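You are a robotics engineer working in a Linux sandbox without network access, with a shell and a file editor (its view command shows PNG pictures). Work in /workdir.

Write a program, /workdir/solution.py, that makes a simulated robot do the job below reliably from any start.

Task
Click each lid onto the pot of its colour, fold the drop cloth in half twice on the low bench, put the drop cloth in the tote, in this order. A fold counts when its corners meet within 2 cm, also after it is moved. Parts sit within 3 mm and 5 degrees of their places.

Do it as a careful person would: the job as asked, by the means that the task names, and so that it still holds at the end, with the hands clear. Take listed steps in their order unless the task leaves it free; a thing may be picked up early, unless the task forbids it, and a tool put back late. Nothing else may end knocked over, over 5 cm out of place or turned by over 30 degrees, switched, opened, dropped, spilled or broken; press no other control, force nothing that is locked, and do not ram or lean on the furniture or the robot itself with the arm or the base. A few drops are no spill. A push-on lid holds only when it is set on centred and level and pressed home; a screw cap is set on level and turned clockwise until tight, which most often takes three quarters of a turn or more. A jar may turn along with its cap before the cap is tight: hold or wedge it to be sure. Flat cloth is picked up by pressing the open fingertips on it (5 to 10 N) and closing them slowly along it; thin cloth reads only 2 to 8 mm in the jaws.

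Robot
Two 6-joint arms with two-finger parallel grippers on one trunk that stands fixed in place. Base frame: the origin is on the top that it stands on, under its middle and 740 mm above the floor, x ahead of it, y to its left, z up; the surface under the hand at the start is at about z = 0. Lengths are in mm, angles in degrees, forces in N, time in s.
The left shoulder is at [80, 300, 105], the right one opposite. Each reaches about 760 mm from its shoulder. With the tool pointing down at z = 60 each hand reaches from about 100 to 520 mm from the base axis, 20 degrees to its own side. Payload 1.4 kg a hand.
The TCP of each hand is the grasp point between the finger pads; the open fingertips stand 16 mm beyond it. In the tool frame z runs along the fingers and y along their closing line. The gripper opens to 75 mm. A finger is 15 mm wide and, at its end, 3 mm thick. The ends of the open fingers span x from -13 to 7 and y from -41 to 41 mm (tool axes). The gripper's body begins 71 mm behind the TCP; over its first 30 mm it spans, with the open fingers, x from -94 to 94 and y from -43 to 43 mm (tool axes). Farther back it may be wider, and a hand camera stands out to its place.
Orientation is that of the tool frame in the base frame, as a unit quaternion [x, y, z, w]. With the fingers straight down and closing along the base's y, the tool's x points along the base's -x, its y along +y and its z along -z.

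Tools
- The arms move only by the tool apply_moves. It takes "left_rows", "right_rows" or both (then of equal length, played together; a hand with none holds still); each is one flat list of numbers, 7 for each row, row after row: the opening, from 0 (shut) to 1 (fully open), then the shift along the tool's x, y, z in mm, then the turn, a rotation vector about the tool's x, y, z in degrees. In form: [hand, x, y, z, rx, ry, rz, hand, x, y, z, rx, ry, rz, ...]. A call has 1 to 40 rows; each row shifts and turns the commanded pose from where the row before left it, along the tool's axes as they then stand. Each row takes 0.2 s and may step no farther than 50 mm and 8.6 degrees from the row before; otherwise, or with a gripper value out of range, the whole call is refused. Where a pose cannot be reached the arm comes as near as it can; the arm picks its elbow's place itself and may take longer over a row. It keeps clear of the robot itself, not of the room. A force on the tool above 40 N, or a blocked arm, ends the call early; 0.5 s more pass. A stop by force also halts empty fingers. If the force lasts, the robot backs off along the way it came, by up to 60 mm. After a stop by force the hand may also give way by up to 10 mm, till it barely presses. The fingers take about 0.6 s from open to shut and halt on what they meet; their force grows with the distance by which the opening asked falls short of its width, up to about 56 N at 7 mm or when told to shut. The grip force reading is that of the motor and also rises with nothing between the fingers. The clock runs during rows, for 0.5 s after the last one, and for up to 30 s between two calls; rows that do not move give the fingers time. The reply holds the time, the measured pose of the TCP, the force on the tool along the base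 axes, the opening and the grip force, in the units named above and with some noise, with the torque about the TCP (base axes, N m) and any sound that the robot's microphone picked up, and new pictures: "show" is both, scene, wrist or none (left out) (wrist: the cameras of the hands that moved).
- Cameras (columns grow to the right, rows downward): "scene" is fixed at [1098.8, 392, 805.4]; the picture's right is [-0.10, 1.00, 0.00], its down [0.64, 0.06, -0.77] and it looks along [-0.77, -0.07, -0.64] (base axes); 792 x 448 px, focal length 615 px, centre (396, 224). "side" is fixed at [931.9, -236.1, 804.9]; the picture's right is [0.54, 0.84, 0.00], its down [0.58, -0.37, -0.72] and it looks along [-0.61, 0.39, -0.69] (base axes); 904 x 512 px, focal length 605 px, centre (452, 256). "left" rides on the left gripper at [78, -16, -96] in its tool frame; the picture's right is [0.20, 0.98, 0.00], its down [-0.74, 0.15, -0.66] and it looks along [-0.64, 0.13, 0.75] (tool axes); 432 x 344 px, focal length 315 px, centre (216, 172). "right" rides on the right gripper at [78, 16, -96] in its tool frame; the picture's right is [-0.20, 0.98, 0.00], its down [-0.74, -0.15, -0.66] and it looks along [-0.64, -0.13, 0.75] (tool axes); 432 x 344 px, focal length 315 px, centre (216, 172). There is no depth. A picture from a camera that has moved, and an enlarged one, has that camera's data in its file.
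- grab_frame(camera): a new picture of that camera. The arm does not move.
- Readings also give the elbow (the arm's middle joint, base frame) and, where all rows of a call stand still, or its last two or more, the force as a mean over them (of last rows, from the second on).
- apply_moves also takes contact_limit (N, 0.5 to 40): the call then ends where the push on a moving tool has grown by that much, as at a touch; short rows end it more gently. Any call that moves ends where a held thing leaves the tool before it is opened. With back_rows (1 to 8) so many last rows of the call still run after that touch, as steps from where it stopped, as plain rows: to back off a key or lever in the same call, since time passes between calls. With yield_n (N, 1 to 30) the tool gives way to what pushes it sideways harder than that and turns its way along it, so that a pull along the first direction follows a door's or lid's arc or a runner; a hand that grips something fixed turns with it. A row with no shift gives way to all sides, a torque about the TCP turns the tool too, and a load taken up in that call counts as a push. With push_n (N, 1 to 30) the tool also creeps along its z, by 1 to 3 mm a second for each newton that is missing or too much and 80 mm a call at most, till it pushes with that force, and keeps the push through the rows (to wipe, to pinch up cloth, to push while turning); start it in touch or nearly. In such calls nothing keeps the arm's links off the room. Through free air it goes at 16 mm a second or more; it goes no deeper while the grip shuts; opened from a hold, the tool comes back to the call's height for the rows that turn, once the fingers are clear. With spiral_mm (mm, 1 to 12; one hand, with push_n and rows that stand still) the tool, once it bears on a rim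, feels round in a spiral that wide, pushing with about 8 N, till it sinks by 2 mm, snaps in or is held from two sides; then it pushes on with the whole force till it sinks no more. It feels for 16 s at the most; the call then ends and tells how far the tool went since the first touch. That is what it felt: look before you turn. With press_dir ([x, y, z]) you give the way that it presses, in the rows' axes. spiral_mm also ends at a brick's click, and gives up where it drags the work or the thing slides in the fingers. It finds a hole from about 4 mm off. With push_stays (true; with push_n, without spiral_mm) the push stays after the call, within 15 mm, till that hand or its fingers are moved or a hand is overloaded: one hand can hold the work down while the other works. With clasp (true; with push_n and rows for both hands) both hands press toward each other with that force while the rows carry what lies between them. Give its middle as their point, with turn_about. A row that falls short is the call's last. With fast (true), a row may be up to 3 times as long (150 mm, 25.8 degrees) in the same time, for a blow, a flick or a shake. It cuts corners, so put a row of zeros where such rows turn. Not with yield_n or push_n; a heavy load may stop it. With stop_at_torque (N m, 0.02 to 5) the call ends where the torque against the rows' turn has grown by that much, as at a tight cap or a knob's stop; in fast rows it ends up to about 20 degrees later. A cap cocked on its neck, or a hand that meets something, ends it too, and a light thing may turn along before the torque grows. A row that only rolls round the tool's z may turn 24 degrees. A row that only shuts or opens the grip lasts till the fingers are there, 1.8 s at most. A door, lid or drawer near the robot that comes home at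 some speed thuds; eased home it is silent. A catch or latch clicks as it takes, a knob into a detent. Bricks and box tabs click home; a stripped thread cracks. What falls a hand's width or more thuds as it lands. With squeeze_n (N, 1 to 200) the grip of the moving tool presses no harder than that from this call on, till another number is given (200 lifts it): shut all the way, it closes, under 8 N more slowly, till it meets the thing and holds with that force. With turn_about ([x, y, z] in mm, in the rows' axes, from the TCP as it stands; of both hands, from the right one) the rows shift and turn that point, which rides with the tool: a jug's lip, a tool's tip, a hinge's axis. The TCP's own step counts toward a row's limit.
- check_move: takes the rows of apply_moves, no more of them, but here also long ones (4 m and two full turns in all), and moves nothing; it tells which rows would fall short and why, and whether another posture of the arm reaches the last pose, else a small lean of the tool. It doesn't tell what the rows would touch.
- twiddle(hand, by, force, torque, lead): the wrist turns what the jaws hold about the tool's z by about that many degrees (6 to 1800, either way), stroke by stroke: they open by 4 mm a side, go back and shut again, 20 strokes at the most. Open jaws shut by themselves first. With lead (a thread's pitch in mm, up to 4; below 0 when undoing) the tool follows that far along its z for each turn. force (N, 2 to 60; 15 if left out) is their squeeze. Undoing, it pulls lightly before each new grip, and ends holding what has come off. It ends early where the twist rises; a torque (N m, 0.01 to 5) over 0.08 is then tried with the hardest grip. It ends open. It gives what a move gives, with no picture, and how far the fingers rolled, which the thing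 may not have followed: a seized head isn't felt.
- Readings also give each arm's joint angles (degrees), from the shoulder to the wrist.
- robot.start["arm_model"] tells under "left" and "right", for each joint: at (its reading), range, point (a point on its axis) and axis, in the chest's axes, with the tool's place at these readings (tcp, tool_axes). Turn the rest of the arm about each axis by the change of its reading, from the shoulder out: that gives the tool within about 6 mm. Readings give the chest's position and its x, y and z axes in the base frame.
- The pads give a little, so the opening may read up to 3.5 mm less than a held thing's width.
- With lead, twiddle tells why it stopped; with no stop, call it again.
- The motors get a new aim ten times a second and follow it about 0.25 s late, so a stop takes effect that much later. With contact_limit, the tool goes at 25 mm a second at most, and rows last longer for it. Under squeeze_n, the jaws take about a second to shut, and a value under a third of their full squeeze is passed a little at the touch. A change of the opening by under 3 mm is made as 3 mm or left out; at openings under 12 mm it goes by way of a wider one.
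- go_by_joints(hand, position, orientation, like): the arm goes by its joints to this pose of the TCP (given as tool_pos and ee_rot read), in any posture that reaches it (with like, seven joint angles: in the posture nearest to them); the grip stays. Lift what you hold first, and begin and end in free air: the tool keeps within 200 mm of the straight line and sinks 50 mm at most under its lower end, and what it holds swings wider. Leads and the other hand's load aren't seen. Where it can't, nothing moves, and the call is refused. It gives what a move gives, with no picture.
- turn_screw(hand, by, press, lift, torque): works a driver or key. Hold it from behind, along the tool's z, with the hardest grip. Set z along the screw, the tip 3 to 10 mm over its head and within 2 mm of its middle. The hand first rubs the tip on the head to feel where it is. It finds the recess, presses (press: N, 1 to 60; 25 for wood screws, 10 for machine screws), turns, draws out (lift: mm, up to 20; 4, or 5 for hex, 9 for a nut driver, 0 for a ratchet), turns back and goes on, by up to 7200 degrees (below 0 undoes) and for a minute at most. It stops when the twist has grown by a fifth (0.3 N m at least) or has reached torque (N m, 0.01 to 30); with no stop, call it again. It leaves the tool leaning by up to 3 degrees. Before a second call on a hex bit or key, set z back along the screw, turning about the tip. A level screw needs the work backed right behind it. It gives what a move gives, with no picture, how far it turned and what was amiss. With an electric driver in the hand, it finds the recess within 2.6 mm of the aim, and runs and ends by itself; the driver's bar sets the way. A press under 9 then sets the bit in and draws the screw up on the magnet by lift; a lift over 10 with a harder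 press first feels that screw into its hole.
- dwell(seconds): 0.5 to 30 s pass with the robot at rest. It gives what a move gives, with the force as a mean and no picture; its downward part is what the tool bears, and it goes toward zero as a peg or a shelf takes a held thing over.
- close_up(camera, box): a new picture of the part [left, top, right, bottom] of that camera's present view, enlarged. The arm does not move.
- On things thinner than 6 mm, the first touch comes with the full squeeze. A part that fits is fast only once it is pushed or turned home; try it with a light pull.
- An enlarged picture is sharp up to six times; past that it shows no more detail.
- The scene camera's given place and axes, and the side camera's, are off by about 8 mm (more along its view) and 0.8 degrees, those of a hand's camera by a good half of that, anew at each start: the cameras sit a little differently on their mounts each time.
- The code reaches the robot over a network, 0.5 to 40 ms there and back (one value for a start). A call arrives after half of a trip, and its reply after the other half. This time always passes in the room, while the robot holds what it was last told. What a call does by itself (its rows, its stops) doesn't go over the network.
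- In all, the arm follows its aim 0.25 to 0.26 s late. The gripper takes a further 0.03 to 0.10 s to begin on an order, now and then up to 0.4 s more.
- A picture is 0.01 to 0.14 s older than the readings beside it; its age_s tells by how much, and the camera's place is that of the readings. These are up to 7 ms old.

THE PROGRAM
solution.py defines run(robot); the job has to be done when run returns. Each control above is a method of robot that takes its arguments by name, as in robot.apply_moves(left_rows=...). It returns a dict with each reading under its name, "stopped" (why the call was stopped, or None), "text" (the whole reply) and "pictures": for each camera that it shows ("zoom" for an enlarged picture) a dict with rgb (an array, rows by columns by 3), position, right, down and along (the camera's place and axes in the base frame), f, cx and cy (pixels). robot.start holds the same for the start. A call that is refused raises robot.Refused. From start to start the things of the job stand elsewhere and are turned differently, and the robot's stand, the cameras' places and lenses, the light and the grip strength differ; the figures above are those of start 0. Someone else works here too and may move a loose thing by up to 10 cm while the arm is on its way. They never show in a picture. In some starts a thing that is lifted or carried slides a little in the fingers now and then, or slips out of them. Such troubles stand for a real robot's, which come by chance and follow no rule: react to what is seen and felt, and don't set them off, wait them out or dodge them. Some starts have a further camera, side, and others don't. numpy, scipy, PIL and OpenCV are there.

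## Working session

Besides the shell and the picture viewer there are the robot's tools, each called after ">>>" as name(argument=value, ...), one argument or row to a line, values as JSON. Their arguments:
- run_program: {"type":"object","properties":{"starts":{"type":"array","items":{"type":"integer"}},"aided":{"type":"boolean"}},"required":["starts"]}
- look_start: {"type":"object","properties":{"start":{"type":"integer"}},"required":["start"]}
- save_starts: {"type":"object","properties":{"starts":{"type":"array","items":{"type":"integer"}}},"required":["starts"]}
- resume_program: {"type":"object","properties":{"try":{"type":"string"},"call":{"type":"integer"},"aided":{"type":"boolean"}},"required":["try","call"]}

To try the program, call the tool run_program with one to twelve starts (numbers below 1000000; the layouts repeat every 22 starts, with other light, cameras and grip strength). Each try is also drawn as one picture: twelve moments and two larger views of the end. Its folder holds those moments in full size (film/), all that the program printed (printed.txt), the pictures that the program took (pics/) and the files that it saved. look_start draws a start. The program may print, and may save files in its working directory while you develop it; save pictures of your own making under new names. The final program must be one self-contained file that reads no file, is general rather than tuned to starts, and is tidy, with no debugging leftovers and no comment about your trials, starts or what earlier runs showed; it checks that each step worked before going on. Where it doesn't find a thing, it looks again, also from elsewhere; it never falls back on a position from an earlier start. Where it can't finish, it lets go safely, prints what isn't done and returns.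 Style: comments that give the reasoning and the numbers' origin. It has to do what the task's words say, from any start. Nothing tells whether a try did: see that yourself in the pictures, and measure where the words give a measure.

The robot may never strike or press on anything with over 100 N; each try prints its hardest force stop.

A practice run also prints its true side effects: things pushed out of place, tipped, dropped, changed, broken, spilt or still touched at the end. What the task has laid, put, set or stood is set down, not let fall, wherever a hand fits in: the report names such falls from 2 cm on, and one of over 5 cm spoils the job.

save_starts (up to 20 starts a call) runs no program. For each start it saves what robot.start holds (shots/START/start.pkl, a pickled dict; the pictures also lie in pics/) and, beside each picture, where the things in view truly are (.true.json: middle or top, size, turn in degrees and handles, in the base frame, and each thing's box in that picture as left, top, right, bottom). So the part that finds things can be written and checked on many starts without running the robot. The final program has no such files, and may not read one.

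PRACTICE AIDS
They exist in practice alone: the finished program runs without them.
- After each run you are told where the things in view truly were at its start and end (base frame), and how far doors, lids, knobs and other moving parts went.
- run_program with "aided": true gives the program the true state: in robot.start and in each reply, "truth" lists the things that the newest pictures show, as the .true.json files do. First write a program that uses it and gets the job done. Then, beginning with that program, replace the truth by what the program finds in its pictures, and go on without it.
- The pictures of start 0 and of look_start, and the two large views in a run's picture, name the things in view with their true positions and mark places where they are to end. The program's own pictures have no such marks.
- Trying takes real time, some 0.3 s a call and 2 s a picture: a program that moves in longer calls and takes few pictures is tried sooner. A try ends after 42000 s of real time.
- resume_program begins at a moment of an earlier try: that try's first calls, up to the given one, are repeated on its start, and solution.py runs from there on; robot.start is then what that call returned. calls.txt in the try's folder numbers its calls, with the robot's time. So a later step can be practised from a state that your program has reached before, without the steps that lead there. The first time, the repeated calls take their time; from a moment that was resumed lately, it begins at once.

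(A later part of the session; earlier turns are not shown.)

View /workdir/view/a.png

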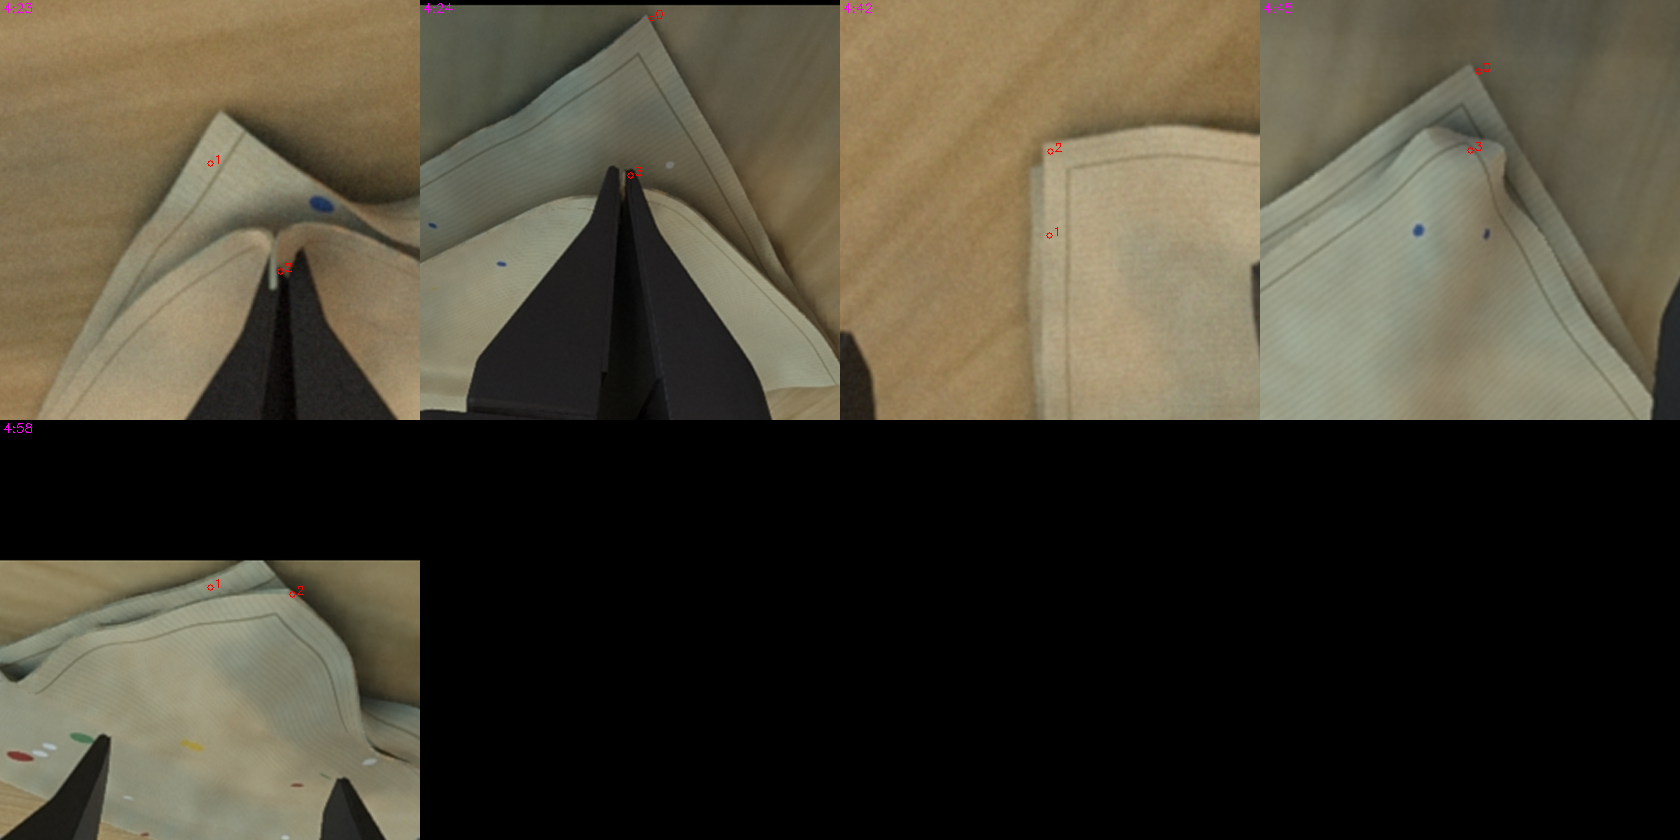

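```bash
cd /workdir/dev; cat pt.py; python3 pt.py 044 | cut -c1-170 | head -90; cat zh.py
```

```text
import re,glob,sys,ast,numpy as np
rows=[]
for pat in sys.argv[1:]:
  for f in sorted(glob.glob('/workdir/runs/%s_*/notes.txt'%pat)):
    L=open(f).read().split('\n');C=None
    for i,l in enumerate(L):
        m=re.match(r'\d+: ## (\w+).* t=\d+ (\[\[.*\]\]) sides',l)
        if m: C=np.array(ast.literal_eval(m[2]),float)+.5*np.sign(ast.literal_eval(m[2]));tag=m[1]
        m=re.match(r'(\d+): pinch (\w+) Corner\(\[ *(\S+) +(\S+?) *\] in (\S+) angle (\d+) straight (\S+) hems \[ *(\S+) +(\S+?) *\]\) yaw (\S+) lean (\S+)',l)
        if m and C is not None and tag=='flaps' and min(float(m[8]),float(m[9]))>1.2:
            p=np.array([float(m[3]),float(m[4])]);a=np.radians(float(m[5]));u=np.array([np.cos(a),np.sin(a)]);v=np.array([-u[1],u[0]])
            k=np.linalg.norm(C[:,:2]-p,axis=1).argmin();e=p-C[k,:2]
            sh=[re.match(r'\d+: shut \[(.*?)\] (\S+)',x) for x in L[i:i+5]];sh=[s for s in sh if s]
            if not sh: continue
            d=np.array(sh[0][1].split(),float)
            later=[re.search(r"\('%s', \d, (\d+), ([0-9.]+)"%m[2][0],x) for x in L[i:i+60] if '## span' in x]
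            later=later[0] if later and later[0] else None
            rows.append((float(sh[0][2]),'%s:%s %s seen-true in %.1f side %.1f z%.0f | shut in %.1f side %.1f z %.1f | lean %s yawoff %.0f | o=%s later %s'%(f.split('/')[-2].replace('_start','/'),m[1],m[2][0],e@u,e@v,C[k,2],d[:2]@u,d[:2]@v,d[2],m[11][:-3],(float(m[10])-float(m[5])+180)%360-180,sh[0][2],later and (later[1],later[2]))))
for r in sorted(rows): print(r[1])
044/19:426 r seen-true in -3.0 side 1.9 z2 | shut in -1.1 side 2.3 z 0.6 | lean 15 yawoff 0 | o=0.70 later ('7', '0.7')
044/13:141 l seen-true in -13.5 side -14.9 z2 | shut in -5.5 side -0.6 z -4.1 | lean 10 yawoff -0 | o=1.10 later ('11', '1.0')
044/6:274 l seen-true in -9.8 side -6.5 z2 | shut in -1.5 side -2.3 z -5.1 | lean 30 yawoff -30 | o=1.20 later ('11', '1.0')
044/13:269 l seen-true in -5.4 side 1.6 z6 | shut in -4.6 side 1.3 z -3.6 | lean 40 yawoff -4 | o=1.40 later ('16', '1.4')
044/6:423 r seen-true in -4.0 side 14.4 z8 | shut in -2.2 side 4.5 z -1.8 | lean 10 yawoff -0 | o=1.80 later ('16', '1.8')
044/13:425 l seen-true in 3.9 side -1.6 z6 | shut in -2.5 side 2.6 z -4.3 | lean 10 yawoff -6 | o=1.90 later ('21', '1.8')
044/13:464 l seen-true in 1.2 side -4.6 z2 | shut in -1.6 side 3.2 z -5.0 | lean 10 yawoff 0 | o=1.90 later ('13', '1.8')
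044/19:117 l seen-true in -11.1 side -15.1 z2 | shut in -4.0 side -0.0 z -4.3 | lean 10 yawoff 0 | o=1.90 later ('9', '0.7')
044/19:229 l seen-true in 3.1 side -12.5 z2 | shut in -1.5 side -0.6 z -4.2 | lean 10 yawoff 1 | o=1.90 later ('12', '1.9')
044/19:356 l seen-true in -5.8 side -13.9 z4 | shut in -2.3 side 0.6 z -4.3 | lean 10 yawoff 0 | o=1.90 later ('17', '1.9')
044/2:161 r seen-true in -0.6 side -0.4 z2 | shut in -2.0 side -1.1 z -0.7 | lean 10 yawoff -1 | o=2.00 later ('24', '2.0')
044/4:128 l seen-true in -1.3 side -4.9 z4 | shut in -0.1 side 2.0 z -3.2 | lean 10 yawoff -0 | o=2.00 later ('17', '2.0')
044/4:307 l seen-true in -2.4 side -4.3 z2 | shut in -1.5 side -0.7 z -1.5 | lean 10 yawoff 3 | o=2.00 later ('21', '2.0')
044/4:376 r seen-true in -5.1 side 1.5 z2 | shut in 2.4 side 1.5 z 3.3 | lean 20 yawoff 0 | o=2.00 later ('18', '2.0')
044/4:500 l seen-true in -7.4 side -17.1 z2 | shut in -4.0 side 1.4 z -2.1 | lean 10 yawoff -2 | o=2.00 later ('13', '2.0')
044/0:131 l seen-true in -8.6 side -1.2 z2 | shut in -0.1 side 1.8 z -1.4 | lean 10 yawoff -1 | o=2.10 later ('22', '2.1')
044/0:364 l seen-true in -2.0 side -7.1 z2 | shut in -1.0 side 2.0 z -1.7 | lean 10 yawoff -1 | o=2.10 later ('22', '2.1')
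044/19:386 l seen-true in 1.1 side -1.8 z4 | shut in -0.7 side 0.4 z -4.5 | lean 10 yawoff 1 | o=2.20 later ('21', '2.2')
044/19:507 l seen-true in -24.1 side -28.9 z6 | shut in -4.6 side -1.8 z -3.9 | lean 10 yawoff -0 | o=2.20 later ('17', '2.2')
044/6:156 r seen-true in -1.7 side -0.3 z2 | shut in -3.2 side 2.7 z -2.1 | lean 10 yawoff 0 | o=2.20 later ('23', '2.0')
044/7:276 l seen-true in -13.2 side -18.7 z2 | shut in -5.7 side -1.8 z -5.2 | lean 10 yawoff 0 | o=2.20 later ('18', '1.0')
044/7:457 l seen-true in -17.7 side -22.7 z2 | shut in -4.5 side -0.3 z -5.8 | lean 10 yawoff 0 | o=2.20 later ('17', '1.0')
044/0:285 l seen-true in -16.3 side -4.1 z6 | shut in -2.5 side 1.6 z -2.4 | lean 10 yawoff -1 | o=2.40 later ('24', '2.1')
044/0:395 l seen-true in -10.6 side 2.0 z4 | shut in 0.5 side -7.4 z 1.9 | lean 20 yawoff 28 | o=2.40 later ('17', '2.1')
044/2:131 r seen-true in -2.9 side 10.5 z2 | shut in 0.2 side -1.0 z -0.8 | lean 10 yawoff 0 | o=2.40 later ('23', '2.0')
044/2:200 l seen-true in -4.8 side -3.6 z2 | shut in -1.1 side 2.6 z -7.3 | lean 10 yawoff 1 | o=2.40 later ('10', '2.0')
044/2:342 r seen-true in -10.3 side 13.6 z4 | shut in -3.2 side -0.2 z -2.3 | lean 10 yawoff -1 | o=2.40 later ('21', '2.4')
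044/4:336 l seen-true in -1.5 side -3.9 z2 | shut in -2.4 side -2.1 z -2.2 | lean 10 yawoff -1 | o=2.40 later ('22', '2.0')
044/4:459 r seen-true in 8.6 side -7.5 z6 | shut in 4.7 side 11.4 z 5.3 | lean 40 yawoff -4 | o=2.40 later ('24', '2.0')
044/4:582 l seen-true in 0.1 side -2.9 z2 | shut in -0.9 side 0.5 z -3.8 | lean 10 yawoff -1 | o=2.40 later ('22', '2.0')
044/1:218 r seen-true in -2.8 side 5.3 z2 | shut in -1.6 side 0.6 z -0.7 | lean 10 yawoff -0 | o=2.50 later ('11', '2.3')
044/6:126 r seen-true in -16.5 side 32.7 z2 | shut in -2.7 side 2.9 z -2.6 | lean 10 yawoff -0 | o=2.50 later ('12', '2.5')
044/1:481 r seen-true in -9.8 side 30.1 z2 | shut in -3.5 side 0.5 z -0.8 | lean 10 yawoff -1 | o=2.80 later ('10', '2.8')
044/0:430 l seen-true in 3.4 side -0.7 z14 | shut in 0.8 side -8.8 z -0.0 | lean 15 yawoff 7 | o=3.00 later ('32', '2.7')
044/1:356 r seen-true in -7.2 side 27.8 z2 | shut in -3.8 side 0.6 z -1.0 | lean 10 yawoff -1 | o=3.00 later ('11', '2.5')
044/2:430 r seen-true in -10.6 side 9.8 z2 | shut in -3.8 side -4.3 z -0.8 | lean 10 yawoff -1 | o=3.70 later ('30', '3.7')
044/13:305 l seen-true in -20.2 side -64.7 z70 | shut in 0.2 side -0.5 z -1.4 | lean 40 yawoff -28 | o=5.00 later ('21', '3.5')
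"""zh.py RUN regex cols [half]: zoom of fixed shots on the highest / held corners"""
from kept import *
import re
cols=int(sys.argv[3]);half=float(sys.argv[4]) if len(sys.argv)>4 else 90;W=1680//cols
ims=[]
for s in shots(sys.argv[1]):
    t='%s %s'%(s.name,s.tag)
    if s.hand or s.corners is None or not re.search(sys.argv[2],t): continue
    C=np.array(s.corners,float)
    for k in sorted(np.argsort(-C[:,2])[:2],key=lambda k:C[k,1]):
        c=s.pixel(C[k]-[0,0,25])
        if not (0<c[0]<s.rgb.shape[1] and 5<c[1]<s.rgb.shape[0]): continue
        z=W/2/(half/s.mm_per_pixel(C[k]))
        im=cv2.warpAffine(s.rgb,np.array([[z,0,W/2-z*c[0]],[0,z,W/2-z*c[1]]]),(W,W),flags=cv2.INTER_CUBIC)
        ims.append(label(im,t[4:]+' c%d'%k))
print(len(ims));sheet(ims,cols,'/workdir/view/a.png')
```

```bash
cd /workdir/dev; sed -i "s/| o=%s later %s'%(/| o=%s later %s '%(/; s/later and (later\[1\],later\[2\]))))/later and (later[1],later[2]))+'hems %s %s ang %s'%(m[8],m[9],m[6])))/" pt.py; python3 pt.py 044 | sed -E 's/\| shut.*\| o/o/' | sort -k6 -n | cut -c1-130; python3 tc.py 044 '/(4:500|19:117|7:276|7:457|6:126|1:481|1:356|13:141|19:507|2:342|2:161|4:336) ' 6 55
```

```text
044/0:131 l seen-true in -8.6 side -1.2 z2 o=2.10 later ('22', '2.1') hems 8.4 7.2 ang 88
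044/0:285 l seen-true in -16.3 side -4.1 z6 o=2.40 later ('24', '2.1') hems 7.7 7.8 ang 93
044/0:364 l seen-true in -2.0 side -7.1 z2 o=2.10 later ('22', '2.1') hems 9.2 8.2 ang 92
044/0:395 l seen-true in -10.6 side 2.0 z4 o=2.40 later ('17', '2.1') hems 8. 8.9 ang 93
044/0:430 l seen-true in 3.4 side -0.7 z14 o=3.00 later ('32', '2.7') hems 5.6 5.8 ang 92
044/13:141 l seen-true in -13.5 side -14.9 z2 o=1.10 later ('11', '1.0') hems 7.9 9.9 ang 92
044/13:269 l seen-true in -5.4 side 1.6 z6 o=1.40 later ('16', '1.4') hems 6.7 10.4 ang 86
044/13:305 l seen-true in -20.2 side -64.7 z70 o=5.00 later ('21', '3.5') hems 3.7 1.7 ang 99
044/13:425 l seen-true in 3.9 side -1.6 z6 o=1.90 later ('21', '1.8') hems 8.5 6.6 ang 102
044/13:464 l seen-true in 1.2 side -4.6 z2 o=1.90 later ('13', '1.8') hems 9.7 8.2 ang 90
044/19:117 l seen-true in -11.1 side -15.1 z2 o=1.90 later ('9', '0.7') hems 10.3 11.2 ang 88
044/19:229 l seen-true in 3.1 side -12.5 z2 o=1.90 later ('12', '1.9') hems 10.3 10.4 ang 89
044/19:356 l seen-true in -5.8 side -13.9 z4 o=1.90 later ('17', '1.9') hems 9.6 10.1 ang 91
044/19:386 l seen-true in 1.1 side -1.8 z4 o=2.20 later ('21', '2.2') hems 10.4 12.4 ang 88
044/19:426 r seen-true in -3.0 side 1.9 z2 o=0.70 later ('7', '0.7') hems 10.9 9.2 ang 90
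044/19:507 l seen-true in -24.1 side -28.9 z6 o=2.20 later ('17', '2.2') hems 11.2 12.3 ang 95
044/1:218 r seen-true in -2.8 side 5.3 z2 o=2.50 later ('11', '2.3') hems 10.2 8.4 ang 90
044/1:356 r seen-true in -7.2 side 27.8 z2 o=3.00 later ('11', '2.5') hems 9.7 8.6 ang 93
044/1:481 r seen-true in -9.8 side 30.1 z2 o=2.80 later ('10', '2.8') hems 9.1 7.9 ang 96
044/2:131 r seen-true in -2.9 side 10.5 z2 o=2.40 later ('23', '2.0') hems 12.3 11.2 ang 92
044/2:161 r seen-true in -0.6 side -0.4 z2 o=2.00 later ('24', '2.0') hems 12.1 10.3 ang 92
044/2:200 l seen-true in -4.8 side -3.6 z2 o=2.40 later ('10', '2.0') hems 7.5 8.7 ang 91
044/2:342 r seen-true in -10.3 side 13.6 z4 o=2.40 later ('21', '2.4') hems 10.4 10.6 ang 96
044/2:430 r seen-true in -10.6 side 9.8 z2 o=3.70 later ('30', '3.7') hems 10.7 10.3 ang 98
044/4:128 l seen-true in -1.3 side -4.9 z4 o=2.00 later ('17', '2.0') hems 9.7 8. ang 95
044/4:307 l seen-true in -2.4 side -4.3 z2 o=2.00 later ('21', '2.0') hems 8.3 6.9 ang 100
044/4:336 l seen-true in -1.5 side -3.9 z2 o=2.40 later ('22', '2.0') hems 8.1 8.5 ang 92
044/4:376 r seen-true in -5.1 side 1.5 z2 o=2.00 later ('18', '2.0') hems 9.1 6.8 ang 93
044/4:459 r seen-true in 8.6 side -7.5 z6 o=2.40 later ('24', '2.0') hems 6.1 2.6 ang 105
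044/4:500 l seen-true in -7.4 side -17.1 z2 o=2.00 later ('13', '2.0') hems 7. 9.8 ang 105
044/4:582 l seen-true in 0.1 side -2.9 z2 o=2.40 later ('22', '2.0') hems 8.2 10.3 ang 88
044/6:126 r seen-true in -16.5 side 32.7 z2 o=2.50 later ('12', '2.5') hems 9.5 8.6 ang 90
044/6:156 r seen-true in -1.7 side -0.3 z2 o=2.20 later ('23', '2.0') hems 9.2 8.4 ang 90
044/6:274 l seen-true in -9.8 side -6.5 z2 o=1.20 later ('11', '1.0') hems 6.9 5.7 ang 97
044/6:423 r seen-true in -4.0 side 14.4 z8 o=1.80 later ('16', '1.8') hems 9. 7.8 ang 95
044/7:276 l seen-true in -13.2 side -18.7 z2 o=2.20 later ('18', '1.0') hems 9.4 11.1 ang 96
044/7:457 l seen-true in -17.7 side -22.7 z2 o=2.20 later ('17', '1.0') hems 10.7 10.5 ang 93
12
```

View /workdir/view/a.png

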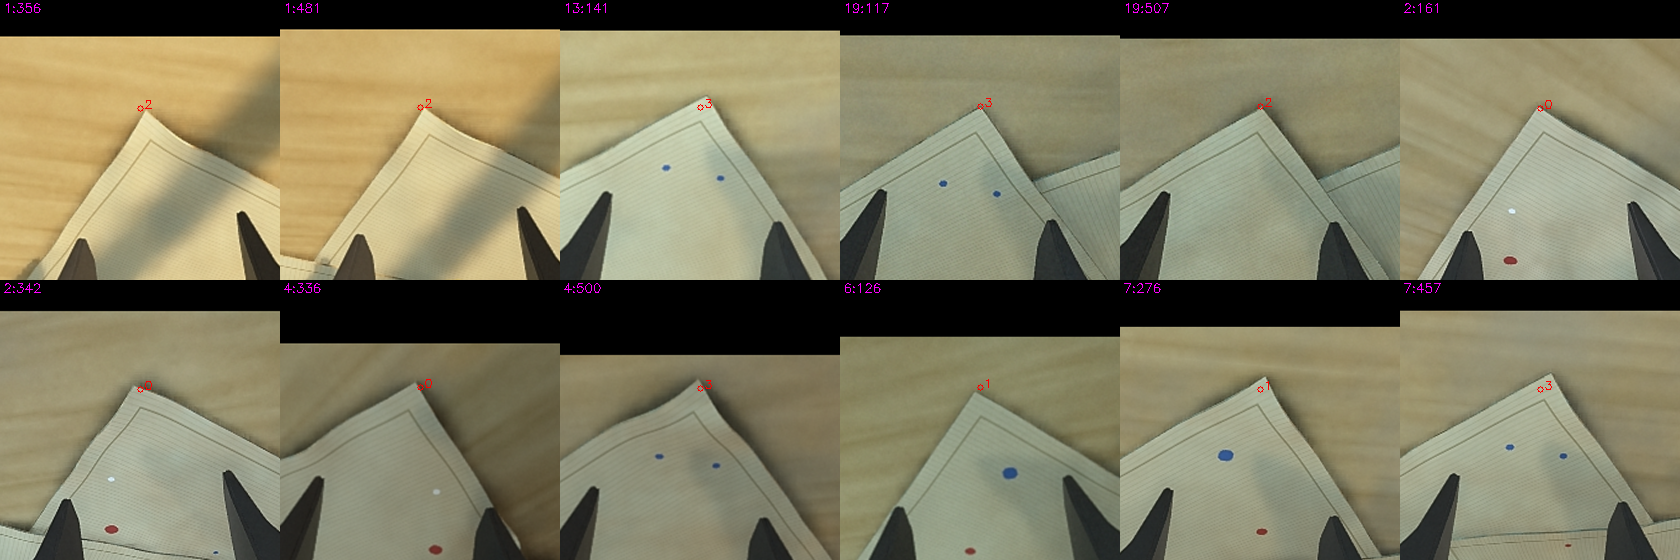

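```bash
cd /workdir; cat > /tmp/e.py <<'EOF'
from sub import *
between('f_hands.py','    def strain_at_bench(','        q = np.array([arm.for_tip(places[:, None] + up','''    def strain_at_bench(self, arm, places, yaws, spread=30, both_ways=False, opening=50,
                        fence=None, alone=False):
        """For each place the cost and the tool axes of the easiest way to touch it, facing
        within so many degrees of its yaw (or, both ways, of the opposite one). A fence is the
        way from there to where the other hand will be."""
        places, yaws = np.atleast_2d(places), np.atleast_1d(yaws)
        single = len(places) == 1
        off, back, lean = grid(np.arange(-spread, spread + 1, 5 if single else 15),
                               np.arange(1 + both_ways), np.arange(-20, 41, 5 if single else 10))
        tools = tool_axes(yaws[:, None] + (off + 180 * back) * DEG, lean * DEG + 0 * yaws[:, None])
''')
sub('f_hands.py','''        rows, best = np.arange(len(places))''','''        if fence is not None:
            spheres, fence = arm.hand_bulk(opening), np.atleast_2d(fence)[:, None]
            bulge = ((unit(fence)[..., None, :] @ tools)[..., 0, :] @ (spheres[:, :3] - TIP).T
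                     + spheres[:, 3]).max(-1)
            cost += shortfall(norm(fence) / 2 - bulge, 32, 20) / 2
        rows, best = np.arange(len(places))''')
sub('f_hands.py','def squeeze_on(self, arm, place, tool, force=7.0):','def squeeze_on(self, arm, place, tool, force=7.0, ahead=np.zeros(3)):')
sub('f_hands.py','''        if not self.send({arm: arm.aim + stir}, {arm: np.zeros(8)}, squeeze_n=50):''','''        push = np.r_[np.linalg.solve(arm.jacobian(arm.q, arm.tip)[:, :3], ahead), 0, 0, 0]
        stir += np.outer(np.minimum(np.arange(1, 9) / 5, 1), push)
        rest = rest + push
        if not self.send({arm: arm.aim + stir}, {arm: np.zeros(8)}, squeeze_n=50):''')

sub('i_fold.py','''NARROW = {"least_lean": 28}  # hands on a narrow edge have to lean away from each other
''','''DROP = 12.0  # let go this high, a corner has room to uncurl
''')
between('i_fold.py','    def plan_fold(','    def carry_edge(','''    def fence(self, arm, frame, span):
        """The way from this hand to the other one on an edge."""
        return frame(0, span if arm is self.far else -span) - frame(0)

    def plan_fold(self, width, span, length, next_step):
        """next_step: the cost of what follows the fold, for frames."""
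        ends = {self.far: (width - span) / 2, self.near: (width + span) / 2}

        def lying(f):
            return sum(shortfall(self.room(f(ahead, across)), 50, 5)
                       for ahead in (-10, length / 4, length / 2 + 30) for across in (0, width)) / 8

        def holding(f):
            return sum(self.strain_aloft(arm, f(ahead, across, up)) for arm, across in ends.items()
                       for ahead, up in ((-50, length), (0.61 * length, 0.43 * length)))

        def taking(f):
            return sum(self.strain_at_bench(arm, f(ahead, across), self.inward(arm, f) + arm.hold.yaw,
                                            fence=self.fence(arm, f, span))[0]
                       for arm, across in ends.items() for ahead in (10, 50)) / 2 + next_step(f)

        return cheapest(self.frames(np.arange(-50, 51, 10)), lying, holding, taking)

    def side_of(self, frame):
        """The frame whose open edge is the far side of the cloth that is folded once."""
        return Frames(frame(HALF_LONG), frame.yaw + frame.side * np.pi / 2, frame.side)

    def strain_at_side(self, frames):
        side = self.side_of(frames)
        return sum(self.strain_at_bench(arm, side(15, across - slide), self.inward(arm, side),
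                                        fence=self.fence(arm, side, HALF_LONG - 30))[0]
                   for arm, across in ((self.far, 15), (self.near, HALF_LONG - 15))
                   for slide in (0, 40)) / 3

''')
between('i_fold.py','    def take_edge(','    def find_lower_corners(','''    def take_edge(self, frame, width):
        """Each hand takes its corner of this edge. Gives them as seen."""
        taken = {}
        for arm, across in ((self.far, 0), (self.near, width)):
            place, inward = frame(0, across), self.inward(arm, frame)
            taken[arm] = self.take_corner(
                arm, [place, place + 50 * along(inward)],
                lambda c: norm(c.place - place) < 70 and abs(wrap(c.inward - inward)) < 30 * DEG,
                insist=True, layered=True, spread=30,
                fence=None if taken else self.fence(arm, frame, width - 30))
            if not taken[arm]:
                raise Trouble("the cloth's edge does not lie flat")
            arm.hold.neat = False  # two layers are of no use for a fresh start
        return taken

''')
sub('i_fold.py','if c.flat or c.square and (layered or c.likely)]','if c.square and (c.flat or layered)]')
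between('i_fold.py','    def fold(self, frame','    # -- into the tote','''    def span_of(self, width):
        """The hands' distance when they hold an edge of this width."""
        return width - sum(arm.hold.inset[0] for arm in self.arms) * np.sqrt(0.5)

    def double_over(self, frame, width, length, layered=False):
        """Brings the held edge over the lower one. Gives that one's corners, if they lie flat."""
        arms, span, hang = (self.far, self.near), self.span_of(width), length - 11
        wishes = {arm: self.plan_touch(arm, frame(25, (width + side * span) / 2),
                                       self.inward(arm, frame) + arm.hold.yaw, alone=True,
                                       fence=self.fence(arm, frame, span))
                  for arm, side in zip(arms, (-1, 1))}
        # Cloth leaves a raised hand upward and loops over, unless just its tip is pinched.
        sags = np.array([0.035 * hang * (arm.opening > 1.5) for arm in arms])
        aimed, lower = frame, {}
        for attempt in range(5):
            if attempt:
                self.carry_edge(aimed, width, span - 15, [(130, 0.75 * hang), (20, hang + 30)], sags,
                                wishes=wishes, speed=180)
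            laid = self.lay_lower_half(aimed, width, span, hang, sags, wishes)
            if not laid:
                continue
            ahead, across = np.transpose([frame.measure(laid(0, at)) - [0, at] for at in (0, width)])
            note('laid', ahead, across, 'sags', sags)
            # A side that hangs short touches late, and so lands too far ahead.
            sags = np.clip(sags + ahead / 2, -10, 0.17 * hang)
            aimed = Frames(aimed(0, -across.mean()), frame.yaw, frame.side)
            if max(*np.abs(ahead), np.ptp(ahead), abs(across.mean())) > 35 + 15 * attempt:
                continue
            # On the way back the hands stay lower than they are ahead, which keeps the top layer taut.
            self.carry_edge(laid, width, span, [(0.55 * hang, 0.45 * hang), (0.3 * hang, 0.24 * hang)], speed=130)
            lower = self.find_lower_corners(laid, width, span, layered)
            if len(lower) == 2:
                return lower
        # A hold that is twisted after all folds its side of the cloth over.
        for arm in arms:
            arm.hold.fit &= arm in lower
        return None

    def set_down_on(self, lower):
        """Lets the held corners go onto these. Gives how far from them they come to lie."""
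        tips = {arm: c.place + turn(2, c.inward) @ arm.hold.inset + DROP * UP for arm, c in lower.items()}
        self.carry({arm: [tip + 8 * UP, tip + 2 * UP] for arm, tip in tips.items()}, speed=50, rest=1)
        for arm, tip in tips.items():
            self.settle(arm, tip, 2, 3)
            note('placed', arm.name, arm.tip - tip, 'yaw off', wrap(yaw_of(arm.pose[1]) - lower[arm].inward - arm.hold.yaw) / DEG)
            keep(self, self.hand_shot(arm))
        see(self, 'placed')
        self.let_go(self.arms, 45)
        see(self, 'folded')
        gaps = {}
        for arm, corner in lower.items():
            top = self.chart(self.hand_shot(arm), corner.place, 100, 0.75).top_corner(corner)
            gaps[arm] = np.inf if top is None else norm(top - corner.place)
            note('gap', arm.name, gaps[arm], 'top at', top, 'lower', corner.place)
        self.carry({arm: [at_height(arm.tip, 110)] for arm in self.arms})
        return gaps

    def fold_once(self):
        for _ in range(3):
            self.take_short_edge()
            save(self, 'short')
            frame = self.plan_fold(SHORT, self.span_of(SHORT), LONG, self.strain_at_side)
            lower = self.double_over(frame, SHORT, LONG)
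            if lower:
                self.set_down_on(lower)
                self.lower = lower
                save(self, 'once')
                return lower
        raise Trouble("the cloth's lower edge does not lie flat")

    def fold_again(self, lower):
        far, near = self.far, self.near
        frame = self.frame_of({arm: corner.place for arm, corner in lower.items()})
        length = norm(lower[far].place - lower[near].place)
        self.among(self.drapes(50), lambda: self.park(frame(0)[None], [near]))
        taken = self.take_edge(self.side_of(frame), HALF_LONG)
        width = norm(taken[far].place - taken[near].place)
        see(self, 'side %d' % width)
        frame = self.plan_fold(width, self.span_of(width), length, lambda f: self.strain_at_bench(
            self.stower, f(20, width - 20), self.inward(near, f), opening=JAW)[0])
        self.carry({arm: [arm.tip + 60 * UP] for arm in self.arms})
        lower = self.double_over(frame, width, length, layered=True)
        if not lower:
            raise Trouble("the folded cloth does not lie flat")
        self.set_down_on(lower)
        self.lower = lower
        save(self, 'twice')
        return lower[near]

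''')
sub('h_spread.py','def let_go(self, arms):','def let_go(self, arms, height=110):')
sub('h_spread.py','max(arm.tip[2] + 20, 110))]','max(arm.tip[2] + 20, height))]')
EOF
PYTHONPATH=. python3 /tmp/e.py
sh mk.sh <<'EOF'
def main(robot):
    m=load(robot,'044_start4',Folder,'short');m.take(robot.start)
    for a in m.arms: a.low[2]=-57*DEG
    far,near=m.far,m.near
    frame=m.plan_fold(SHORT, m.span_of(SHORT), LONG, m.strain_at_side)
    lower=m.double_over(frame,SHORT,LONG)
    frame=m.frame_of({a:c.place for a,c in lower.items()})
    m.carry_edge(frame,346,305,[(90,50),(130,13)],speed=80,rest=2)
    see(m,'held')
    m.let_go(m.arms,45)
    for a in m.arms: keep(m,m.hand_shot(a),'rel')
    see(m,'released')
    m.carry({a:[at_height(a.tip,110)] for a in m.arms})
    m.among(m.drapes(50),lambda:m.park(frame(0)[None],[far]))
    m.lower=lower;save(m,'lab')
    arm=near
    for inset,ahead,drop in [(18,0,4),(18,12,4),(26,0,4),(26,14,4),(18,0,14),(26,0,14),(18,12,14),(26,14,14)]:
      for k,c0 in ((1,lower[far]),(0,lower[near])):
        try:
            c=Corner(truth_corners(m)[k],c0.inward)
            tool,chart=m.approach(arm,c,inset,spread=30)
            cs=[x for x in chart.corners(c.place,30,c.inward,32*DEG) if x.flat]
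            true=truth_corners(m)[k]
            if cs: c=cs[0];off=c.place-at_height(true,1)
            else: off=np.zeros(3)
            R=turn(2,c.inward);place=c.place+inset*along(c.inward);out=[]
            def rec(tag,ref=None):
                keep(m,m.hand_shot(arm),'%d/%d/%d/%d %s'%(k,inset,ahead,drop,tag));out.append((truth_corners(m)[k]+off-(arm.tip if ref is None else ref))@R)
            m.squeeze_on(arm,place,tool,ahead=ahead*along(c.inward));moved=(arm.tip-place)@R;o=arm.opening
            rec('shut')
            m.carry({arm:[place+20*along(c.inward)+60*UP]});rec('up')
            back=c0.place+inset*along(c0.inward)+drop*UP
            m.carry({arm:[back+12*UP,back+2*UP]},speed=60,rest=1);m.settle(arm,back,2,3)
            tip=arm.tip;m.let_go([arm],45);rec('rel',at_height(tip,0))
            note('LAB c%d inset %d ahead %d drop %d flat %d o %.1f moved'%(k,inset,ahead,drop,bool(cs),o),moved,'shut/up/rel',*out)
        except Trouble as t: note('TROUBLE',t)
EOF
cd dev; cat > pl4.py <<'EOF'
from pl import *
for st in (2,4,6,19):
    m=state('044_start%d'%st,lib.Folder,'short')
    for a in m.arms: a.low[2]=-57*lib.DEG
    t=time.time();f=m.plan_fold(330,m.span_of(330),480,m.strain_at_side);print(time.time()-t)
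    s=m.side_of(f)
    for arm,ac in ((m.far,15),(m.near,221)):
        c,tool=m.strain_at_bench(arm,s(15,ac),m.inward(arm,s),fence=m.fence(arm,s,206),alone=True)
        print(arm.name,s(15,ac),c,'yaw off',lib.wrap(lib.yaw_of(tool[0])-m.inward(arm,s))/lib.DEG,'lean',np.arccos(-tool[0][2,2])/lib.DEG)
        arm.hold.yaw=lib.wrap(lib.yaw_of(tool[0])-m.inward(arm,s))
    m.plan_fold(236,208,335,lambda f: m.strain_at_bench(m.stower, f(20, 216), m.inward(m.near, f), opening=75)[0])
EOF
python3 pl4.py
```

```text
frame [230. -49.   0.] 29.999999999999996 cost 11.350924921180447
1.0611038208007812
left [429.  49.   0.] [4.] yaw off 0.0 lean 29.99999999999999
right [250. -54.   0.] [2.] yaw off 0.0 lean 25.000000000000004
frame [270.  71.   0.] -29.999999999999996 cost 12.074448575138545
frame [210. 126.   0.] -29.999999999999996 cost 15.63824776293799
0.5055742263793945
right [409.  28.   0.] [8.] yaw off -29.99999999999999 lean 14.999999999999995
left [230. 131.   0.] [2.] yaw off 0.0 lean 25.000000000000004
frame [290. 106.   0.] -29.999999999999996 cost 7.7
frame [250. -67.   0.] 20.0 cost 16.715164652976792
0.6436922550201416
left [463.  -6.   0.] [6.] yaw off 9.99999999999999 lean 29.99999999999999
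right [269. -76.   0.] [2.] yaw off 0.0 lean 25.000000000000004
frame [250.  73.   0.] -29.999999999999996 cost 14.242800713166377
frame [150. 138.   0.] -50.0 cost 23.180952223916215
0.20248079299926758
right [304. -22.   0.] [8.] yaw off -29.99999999999999 lean 19.999999999999993
left [171. 136.   0.] [2.] yaw off 0.0 lean 25.000000000000004
frame [230.  78.   0.] -40.0 cost 7.947232964080522
```

>>> resume_program(
  try="044_start4",
  call=514,
  aided=true,
)

```text
start 4: the program crashed; ended at 1000 s after 94 calls; force stops 0; side effects: drop cloth is still touched; picture: runs/046_start4/film.png
truly, at the start (base frame, mm): pot lid middle [443.0, -173.0, 19.0], turned 68.0 degrees; pot lid middle [553.0, -191.0, 19.0], turned 103.0 degrees; pot lid middle [295.0, -189.0, 19.0], turned 90.0 degrees; pot lid middle [365.0, -215.0, 19.0], turned -74.0 degrees; drop cloth middle [460.0, 177.0, 26.0], its own corners [[374.0, 268.0, 1.0], [449.0, 180.0, 1.0], [391.0, 42.0, 1.0], [525.0, 179.0, 1.0]], 17% lying open; low bench top [250.0, 230.0, 0.0], turned 90.0 degrees; tote top [398.0, 597.0, 4.0], turned 105.0 degrees; paint pot board middle [415.0, -135.0, 9.0], turned 90.0 degrees; paint pot strip middle [415.0, -99.0, 33.0], turned 90.0 degrees; tote middle [398.0, 597.0, 30.0], turned 105.0 degrees
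truly, at the end (base frame, mm): pot lid middle [443.0, -173.0, 19.0], turned 68.0 degrees; pot lid middle [553.0, -191.0, 19.0], turned 103.0 degrees; pot lid middle [295.0, -189.0, 19.0], turned 90.0 degrees; pot lid middle [365.0, -215.0, 19.0], turned -74.0 degrees; drop cloth middle [383.0, 207.0, 6.0], its own corners [[358.0, 412.0, 1.0], [260.0, 92.0, 1.0], [214.0, 120.0, 49.0], [354.0, 399.0, 35.0]], 48% lying open; low bench top [250.0, 230.0, 0.0], turned 90.0 degrees; tote top [398.0, 597.0, 4.0], turned 105.0 degrees; tote middle [398.0, 597.0, 30.0], turned 105.0 degrees; paint pot strip middle [415.0, -99.0, 33.0], turned 90.0 degrees; paint pot board middle [415.0, -135.0, 9.0], turned 90.0 degrees
Traceback (most recent call last):
  File "solution.py", line 2798, in run
    main(robot if type(robot).__name__ == 'Replay' else Recorder(robot))
    ~~~~^^^^^^^^^^^^^^^^^^^^^^^^^^^^^^^^^^^^^^^^^^^^^^^^^^^^^^^^^^^^^^^^
  File "solution.py", line 2851, in main
    frame=m.frame_of({a:c.place for a,c in lower.items()})
                                           ^^^^^^^^^^^
AttributeError: 'NoneType' object has no attribute 'items'
```

```bash
cd /workdir; grep -v carry runs/046_start4/notes.txt | cut -c1-220
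```

```text
0:    ! 839.70 None ['taken']
0: frame [210.  125.9   0. ] -30.00 cost 15.64
3: ## hang t=844 [[330, 445, 23], [184, 138, 30], [165, 150, 461], [312, 419, 466]] sides [340 431 306 444] [('l', 3, 11, 2.0, 'F'), ('r', 2, 21, 2.0, 'F')]
4: look back right 14.73 0.74 150 30 -25
6: look back left 33.75 0.00 60 0 35
8: ## half t=852 [[357, 426, 1], [232, 110, 1], [463, -10, 236], [603, 259, 217]] sides [339 350 303 367] [('l', 3, 9, 2.0, 'F'), ('r', 2, 24, 2.0, 'F')]
8: fit 21.68 2 [186.5 139.5   0. ] [2.5 1.4 0. ] -29.00
8: laid [-27.1 -32.9] [ 0.1 -0. ] sags [16.4 16.4]
11: lower right [186.5 139.5   0. ] [Corner([215.1 108.3] in 11 angle 85 straight 0.75 hems [ 9.5 -1.6])]
12: lower left [346.5 428.1   0. ] []
14: lower right [186.5 139.5   0. ] [Corner([215.5 109.5] in 10 angle 87 straight 1.00 hems [ 6.1 -0.5])]
15: lower left [346.5 428.1   0. ] [Corner([356.1 426.8] in -72 angle 90 straight 0.96 hems [ 8.2 11.3])]
17: lower right [186.5 139.5   0. ] [Corner([214.9 107.5] in 10 angle 87 straight 0.77 hems [ 6.7 -0.5])]
18: lower left [346.5 428.1   0. ] [Corner([355.8 427.6] in -73 angle 90 straight 0.86 hems [ 6.3 11.2])]
22: ## hang t=877 [[337, 423, 42], [212, 102, 71], [164, 148, 483], [311, 417, 485]] sides [345 417 306 443] [('l', 3, 11, 2.0, 'F'), ('r', 2, 21, 2.0, 'F')]
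23: look back right 14.73 0.74 150 30 -25
25: look back left 34.08 0.00 70 0 35
27: ## half t=885 [[394, 417, 1], [285, 98, 1], [463, -11, 239], [601, 257, 228]] sides [337 316 301 346] [('l', 3, 8, 2.0, 'F'), ('r', 2, 25, 2.0, 'F')]
27: fit 16.20 2 [229.9 128.9   0. ] [1.2 2.2 0. ] -28.00
27: laid [15.8  4.2] [12.6 12.4] sags [ 2.9 -0. ]
30: lower right [229.9 128.9   0. ] [Corner([279.6 135. ] in 4 angle 112 straight 0.36 hems [-1.8 -4.1])]
31: lower left [384.9 420.3   0. ] []
33: lower right [229.9 128.9   0. ] [Corner([270.8 153.4] in 22 angle 103 straight 0.31 hems [-2.  6.])]
34: lower left [384.9 420.3   0. ] [Corner([389.6 418.2] in -71 angle 91 straight 1.00 hems [ 8.3 11. ])]
36: lower right [229.9 128.9   0. ] []
37: lower left [384.9 420.3   0. ] [Corner([389.8 418.2] in -71 angle 90 straight 0.79 hems [ 7.  10.9])]
41: ## hang t=909 [[335, 421, 37], [204, 103, 61], [157, 135, 474], [304, 407, 479]] sides [344 416 309 443] [('l', 3, 11, 2.0, 'F'), ('r', 2, 22, 2.0, 'F')]
42: look back right 14.73 0.74 150 30 -25
44: look back left 34.02 0.00 60 20 35
46: ## half t=918 [[369, 404, 1], [281, 82, 1], [456, -18, 239], [598, 246, 229]] sides [333 311 299 359] [('l', 3, 8, 2.0, 'F'), ('r', 2, 23, 2.0, 'F')]
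46: fit 17.53 3 [220.9 104.1   0. ] [2.1 2.8 0. ] -24.67
46: laid [ 20.3 -10.3] [-13.4 -14.9] sags [10.7  2.1]
49: lower right [220.9 104.1   0. ] [Corner([264.8 107.5] in 22 angle 108 straight 0.26 hems [-1.4 -7.6])]
50: lower left [358.6 404.    0. ] []
52: lower right [220.9 104.1   0. ] [Corner([259.5 126.7] in 35 angle 85 straight 0.43 hems [-1.7  6.2])]
53: lower left [358.6 404.    0. ] [Corner([362.1 404.3] in -67 angle 90 straight 1.00 hems [ 8.9 10.8])]
55: lower right [220.9 104.1   0. ] []
56: lower left [358.6 404.    0. ] [Corner([361.3 405.6] in -67 angle 90 straight 0.96 hems [ 6.5 11. ])]
60: ## hang t=942 [[352, 459, 53], [223, 148, 39], [164, 151, 461], [310, 420, 490]] sides [336 426 307 440] [('l', 3, 10, 2.0, 'F'), ('r', 2, 21, 2.0, 'F')]
61: look back right 14.73 0.74 150 30 -25
63: look back left 34.15 0.00 70 -10 35
65: ## half t=950 [[392, 434, 1], [270, 119, 1], [463, -8, 230], [602, 258, 231]] sides [337 325 300 357] [('l', 3, 8, 2.0, 'F'), ('r', 2, 23, 2.0, 'F')]
65: fit 17.69 1 [219.  151.4   0. ] [0. 0. 0.] -30.00
65: laid [-5. -5.] [26.6 26.6] sags [20.9 -3.1]
68: lower right [219.  151.4   0. ] [Corner([253.2 113.1] in 16 angle 105 straight 1.00 hems [3.6 0.6])]
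69: lower left [384.  437.2   0. ] []
71: lower right [219.  151.4   0. ] []
72: lower left [384.  437.2   0. ] [Corner([386.9 436. ] in -71 angle 88 straight 1.00 hems [ 7.5 11.7])]
74: lower right [219.  151.4   0. ] []
75: lower left [384.  437.2   0. ] [Corner([385.2 438.4] in -71 angle 90 straight 0.93 hems [ 7.3 11.7])]
79: ## hang t=975 [[320, 441, 53], [211, 114, 59], [150, 125, 475], [294, 397, 492]] sides [344 420 308 441] [('l', 3, 11, 2.0, 'F'), ('r', 2, 21, 2.0, 'F')]
80: look back right 14.73 0.74 150 30 -25
82: look back left 34.02 0.00 60 20 35
84: ## half t=983 [[361, 411, 1], [260, 92, 1], [449, -30, 229], [588, 236, 235]] sides [334 320 300 370] [('l', 3, 8, 2.0, 'F'), ('r', 2, 24, 2.0, 'F')]
84: fit 20.27 1 [206.5 116.8   0. ] [0. 0. 0.] -26.00
84: laid [  1.5 -21.5] [ -9.6 -10.4] sags [18.4 -5.6]
87: lower right [206.5 116.8   0. ] []
88: lower left [351.2 413.4   0. ] []
90: lower right [206.5 116.8   0. ] [Corner([239.3 129.8] in 44 angle 61 straight 0.29 hems [-2.   1.2])]
91: lower left [351.2 413.4   0. ] [Corner([356.6 412.5] in -68 angle 90 straight 1.00 hems [ 8.7 11.5])]
93: lower right [206.5 116.8   0. ] []
94: lower left [351.2 413.4   0. ] [Corner([356.1 412.7] in -68 angle 89 straight 0.96 hems [ 5.5 11.4])]
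```

```bash
cd /workdir/dev; python3 ks.py 046 '(hang|half) F' 5 340
```

```text
20
```

View /workdir/view/a.png

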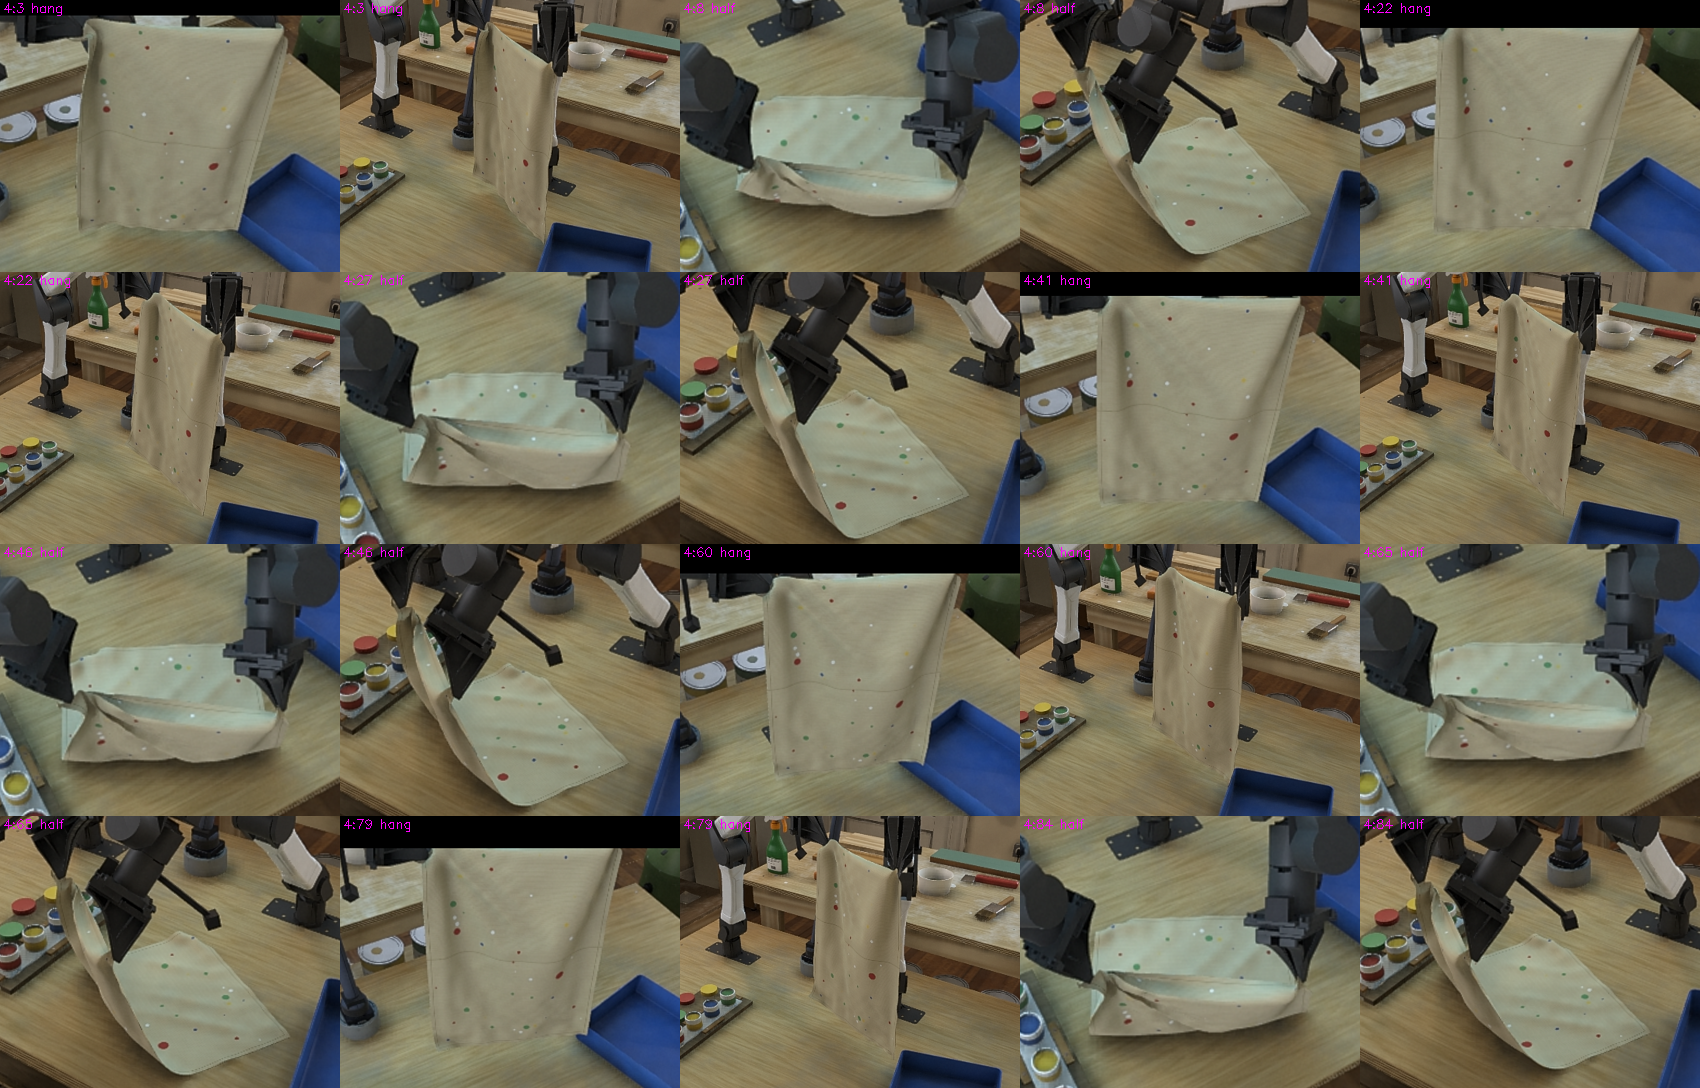

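```bash
cd /workdir/dev; cat kept.py; cat > zl.py <<'EOF'
"""zl.py RUN regex cols [half]: zoom of fixed shots on the two lowest corners"""
from kept import *
import re
cols=int(sys.argv[3]);half=float(sys.argv[4]) if len(sys.argv)>4 else 90;W=1680//cols
ims=[]
for s in shots(sys.argv[1]):
    t='%s %s'%(s.name,s.tag)
    if s.hand or s.corners is None or not re.search(sys.argv[2],t): continue
    C=np.array(s.corners,float)
    P=C[np.argsort(C[:,2])[:2]].mean(0)+[0,0,40]
    c=s.pixel(P)
    z=W/2/(half/s.mm_per_pixel(P))
    im=cv2.warpAffine(s.rgb,np.array([[z,0,W/2-z*c[0]],[0,z,W*.35-z*c[1]]]),(W,int(W*.7)),flags=cv2.INTER_CUBIC)
    ims.append(label(im,t[4:]))
print(len(ims));sheet(ims,cols,'/workdir/view/a.png')
EOF
python3 zl.py 046 ':(3|22|41) hang|:8 half' 4 190
```

```text
import sys,glob,pickle,numpy as np,cv2
sys.path.insert(0,'/workdir/dev')
import lib
from cam import sheet
np.set_printoptions(precision=1,suppress=True,linewidth=170)
def shots(pat):
    out=[]
    for f in sorted(glob.glob('/workdir/runs/'+pat+'*/kept.pkl')):
        h=open(f,'rb')
        while True:
            try: d=pickle.load(h)
            except EOFError: break
            s=lib.Shot.__new__(lib.Shot);s.__dict__.update(d);s.size=np.array(s.rgb.shape[1::-1])
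            s.hidden=np.unpackbits(d['hidden'])[:s.size.prod()].reshape(s.rgb.shape[:2]);s.name=f.split('/')[-2].replace('_start','/')+':%d'%s.call
            out.append(s)
    return out
def label(im,t): cv2.putText(im,t,(3,12),0,.42,(255,0,255),1);return im
8
```

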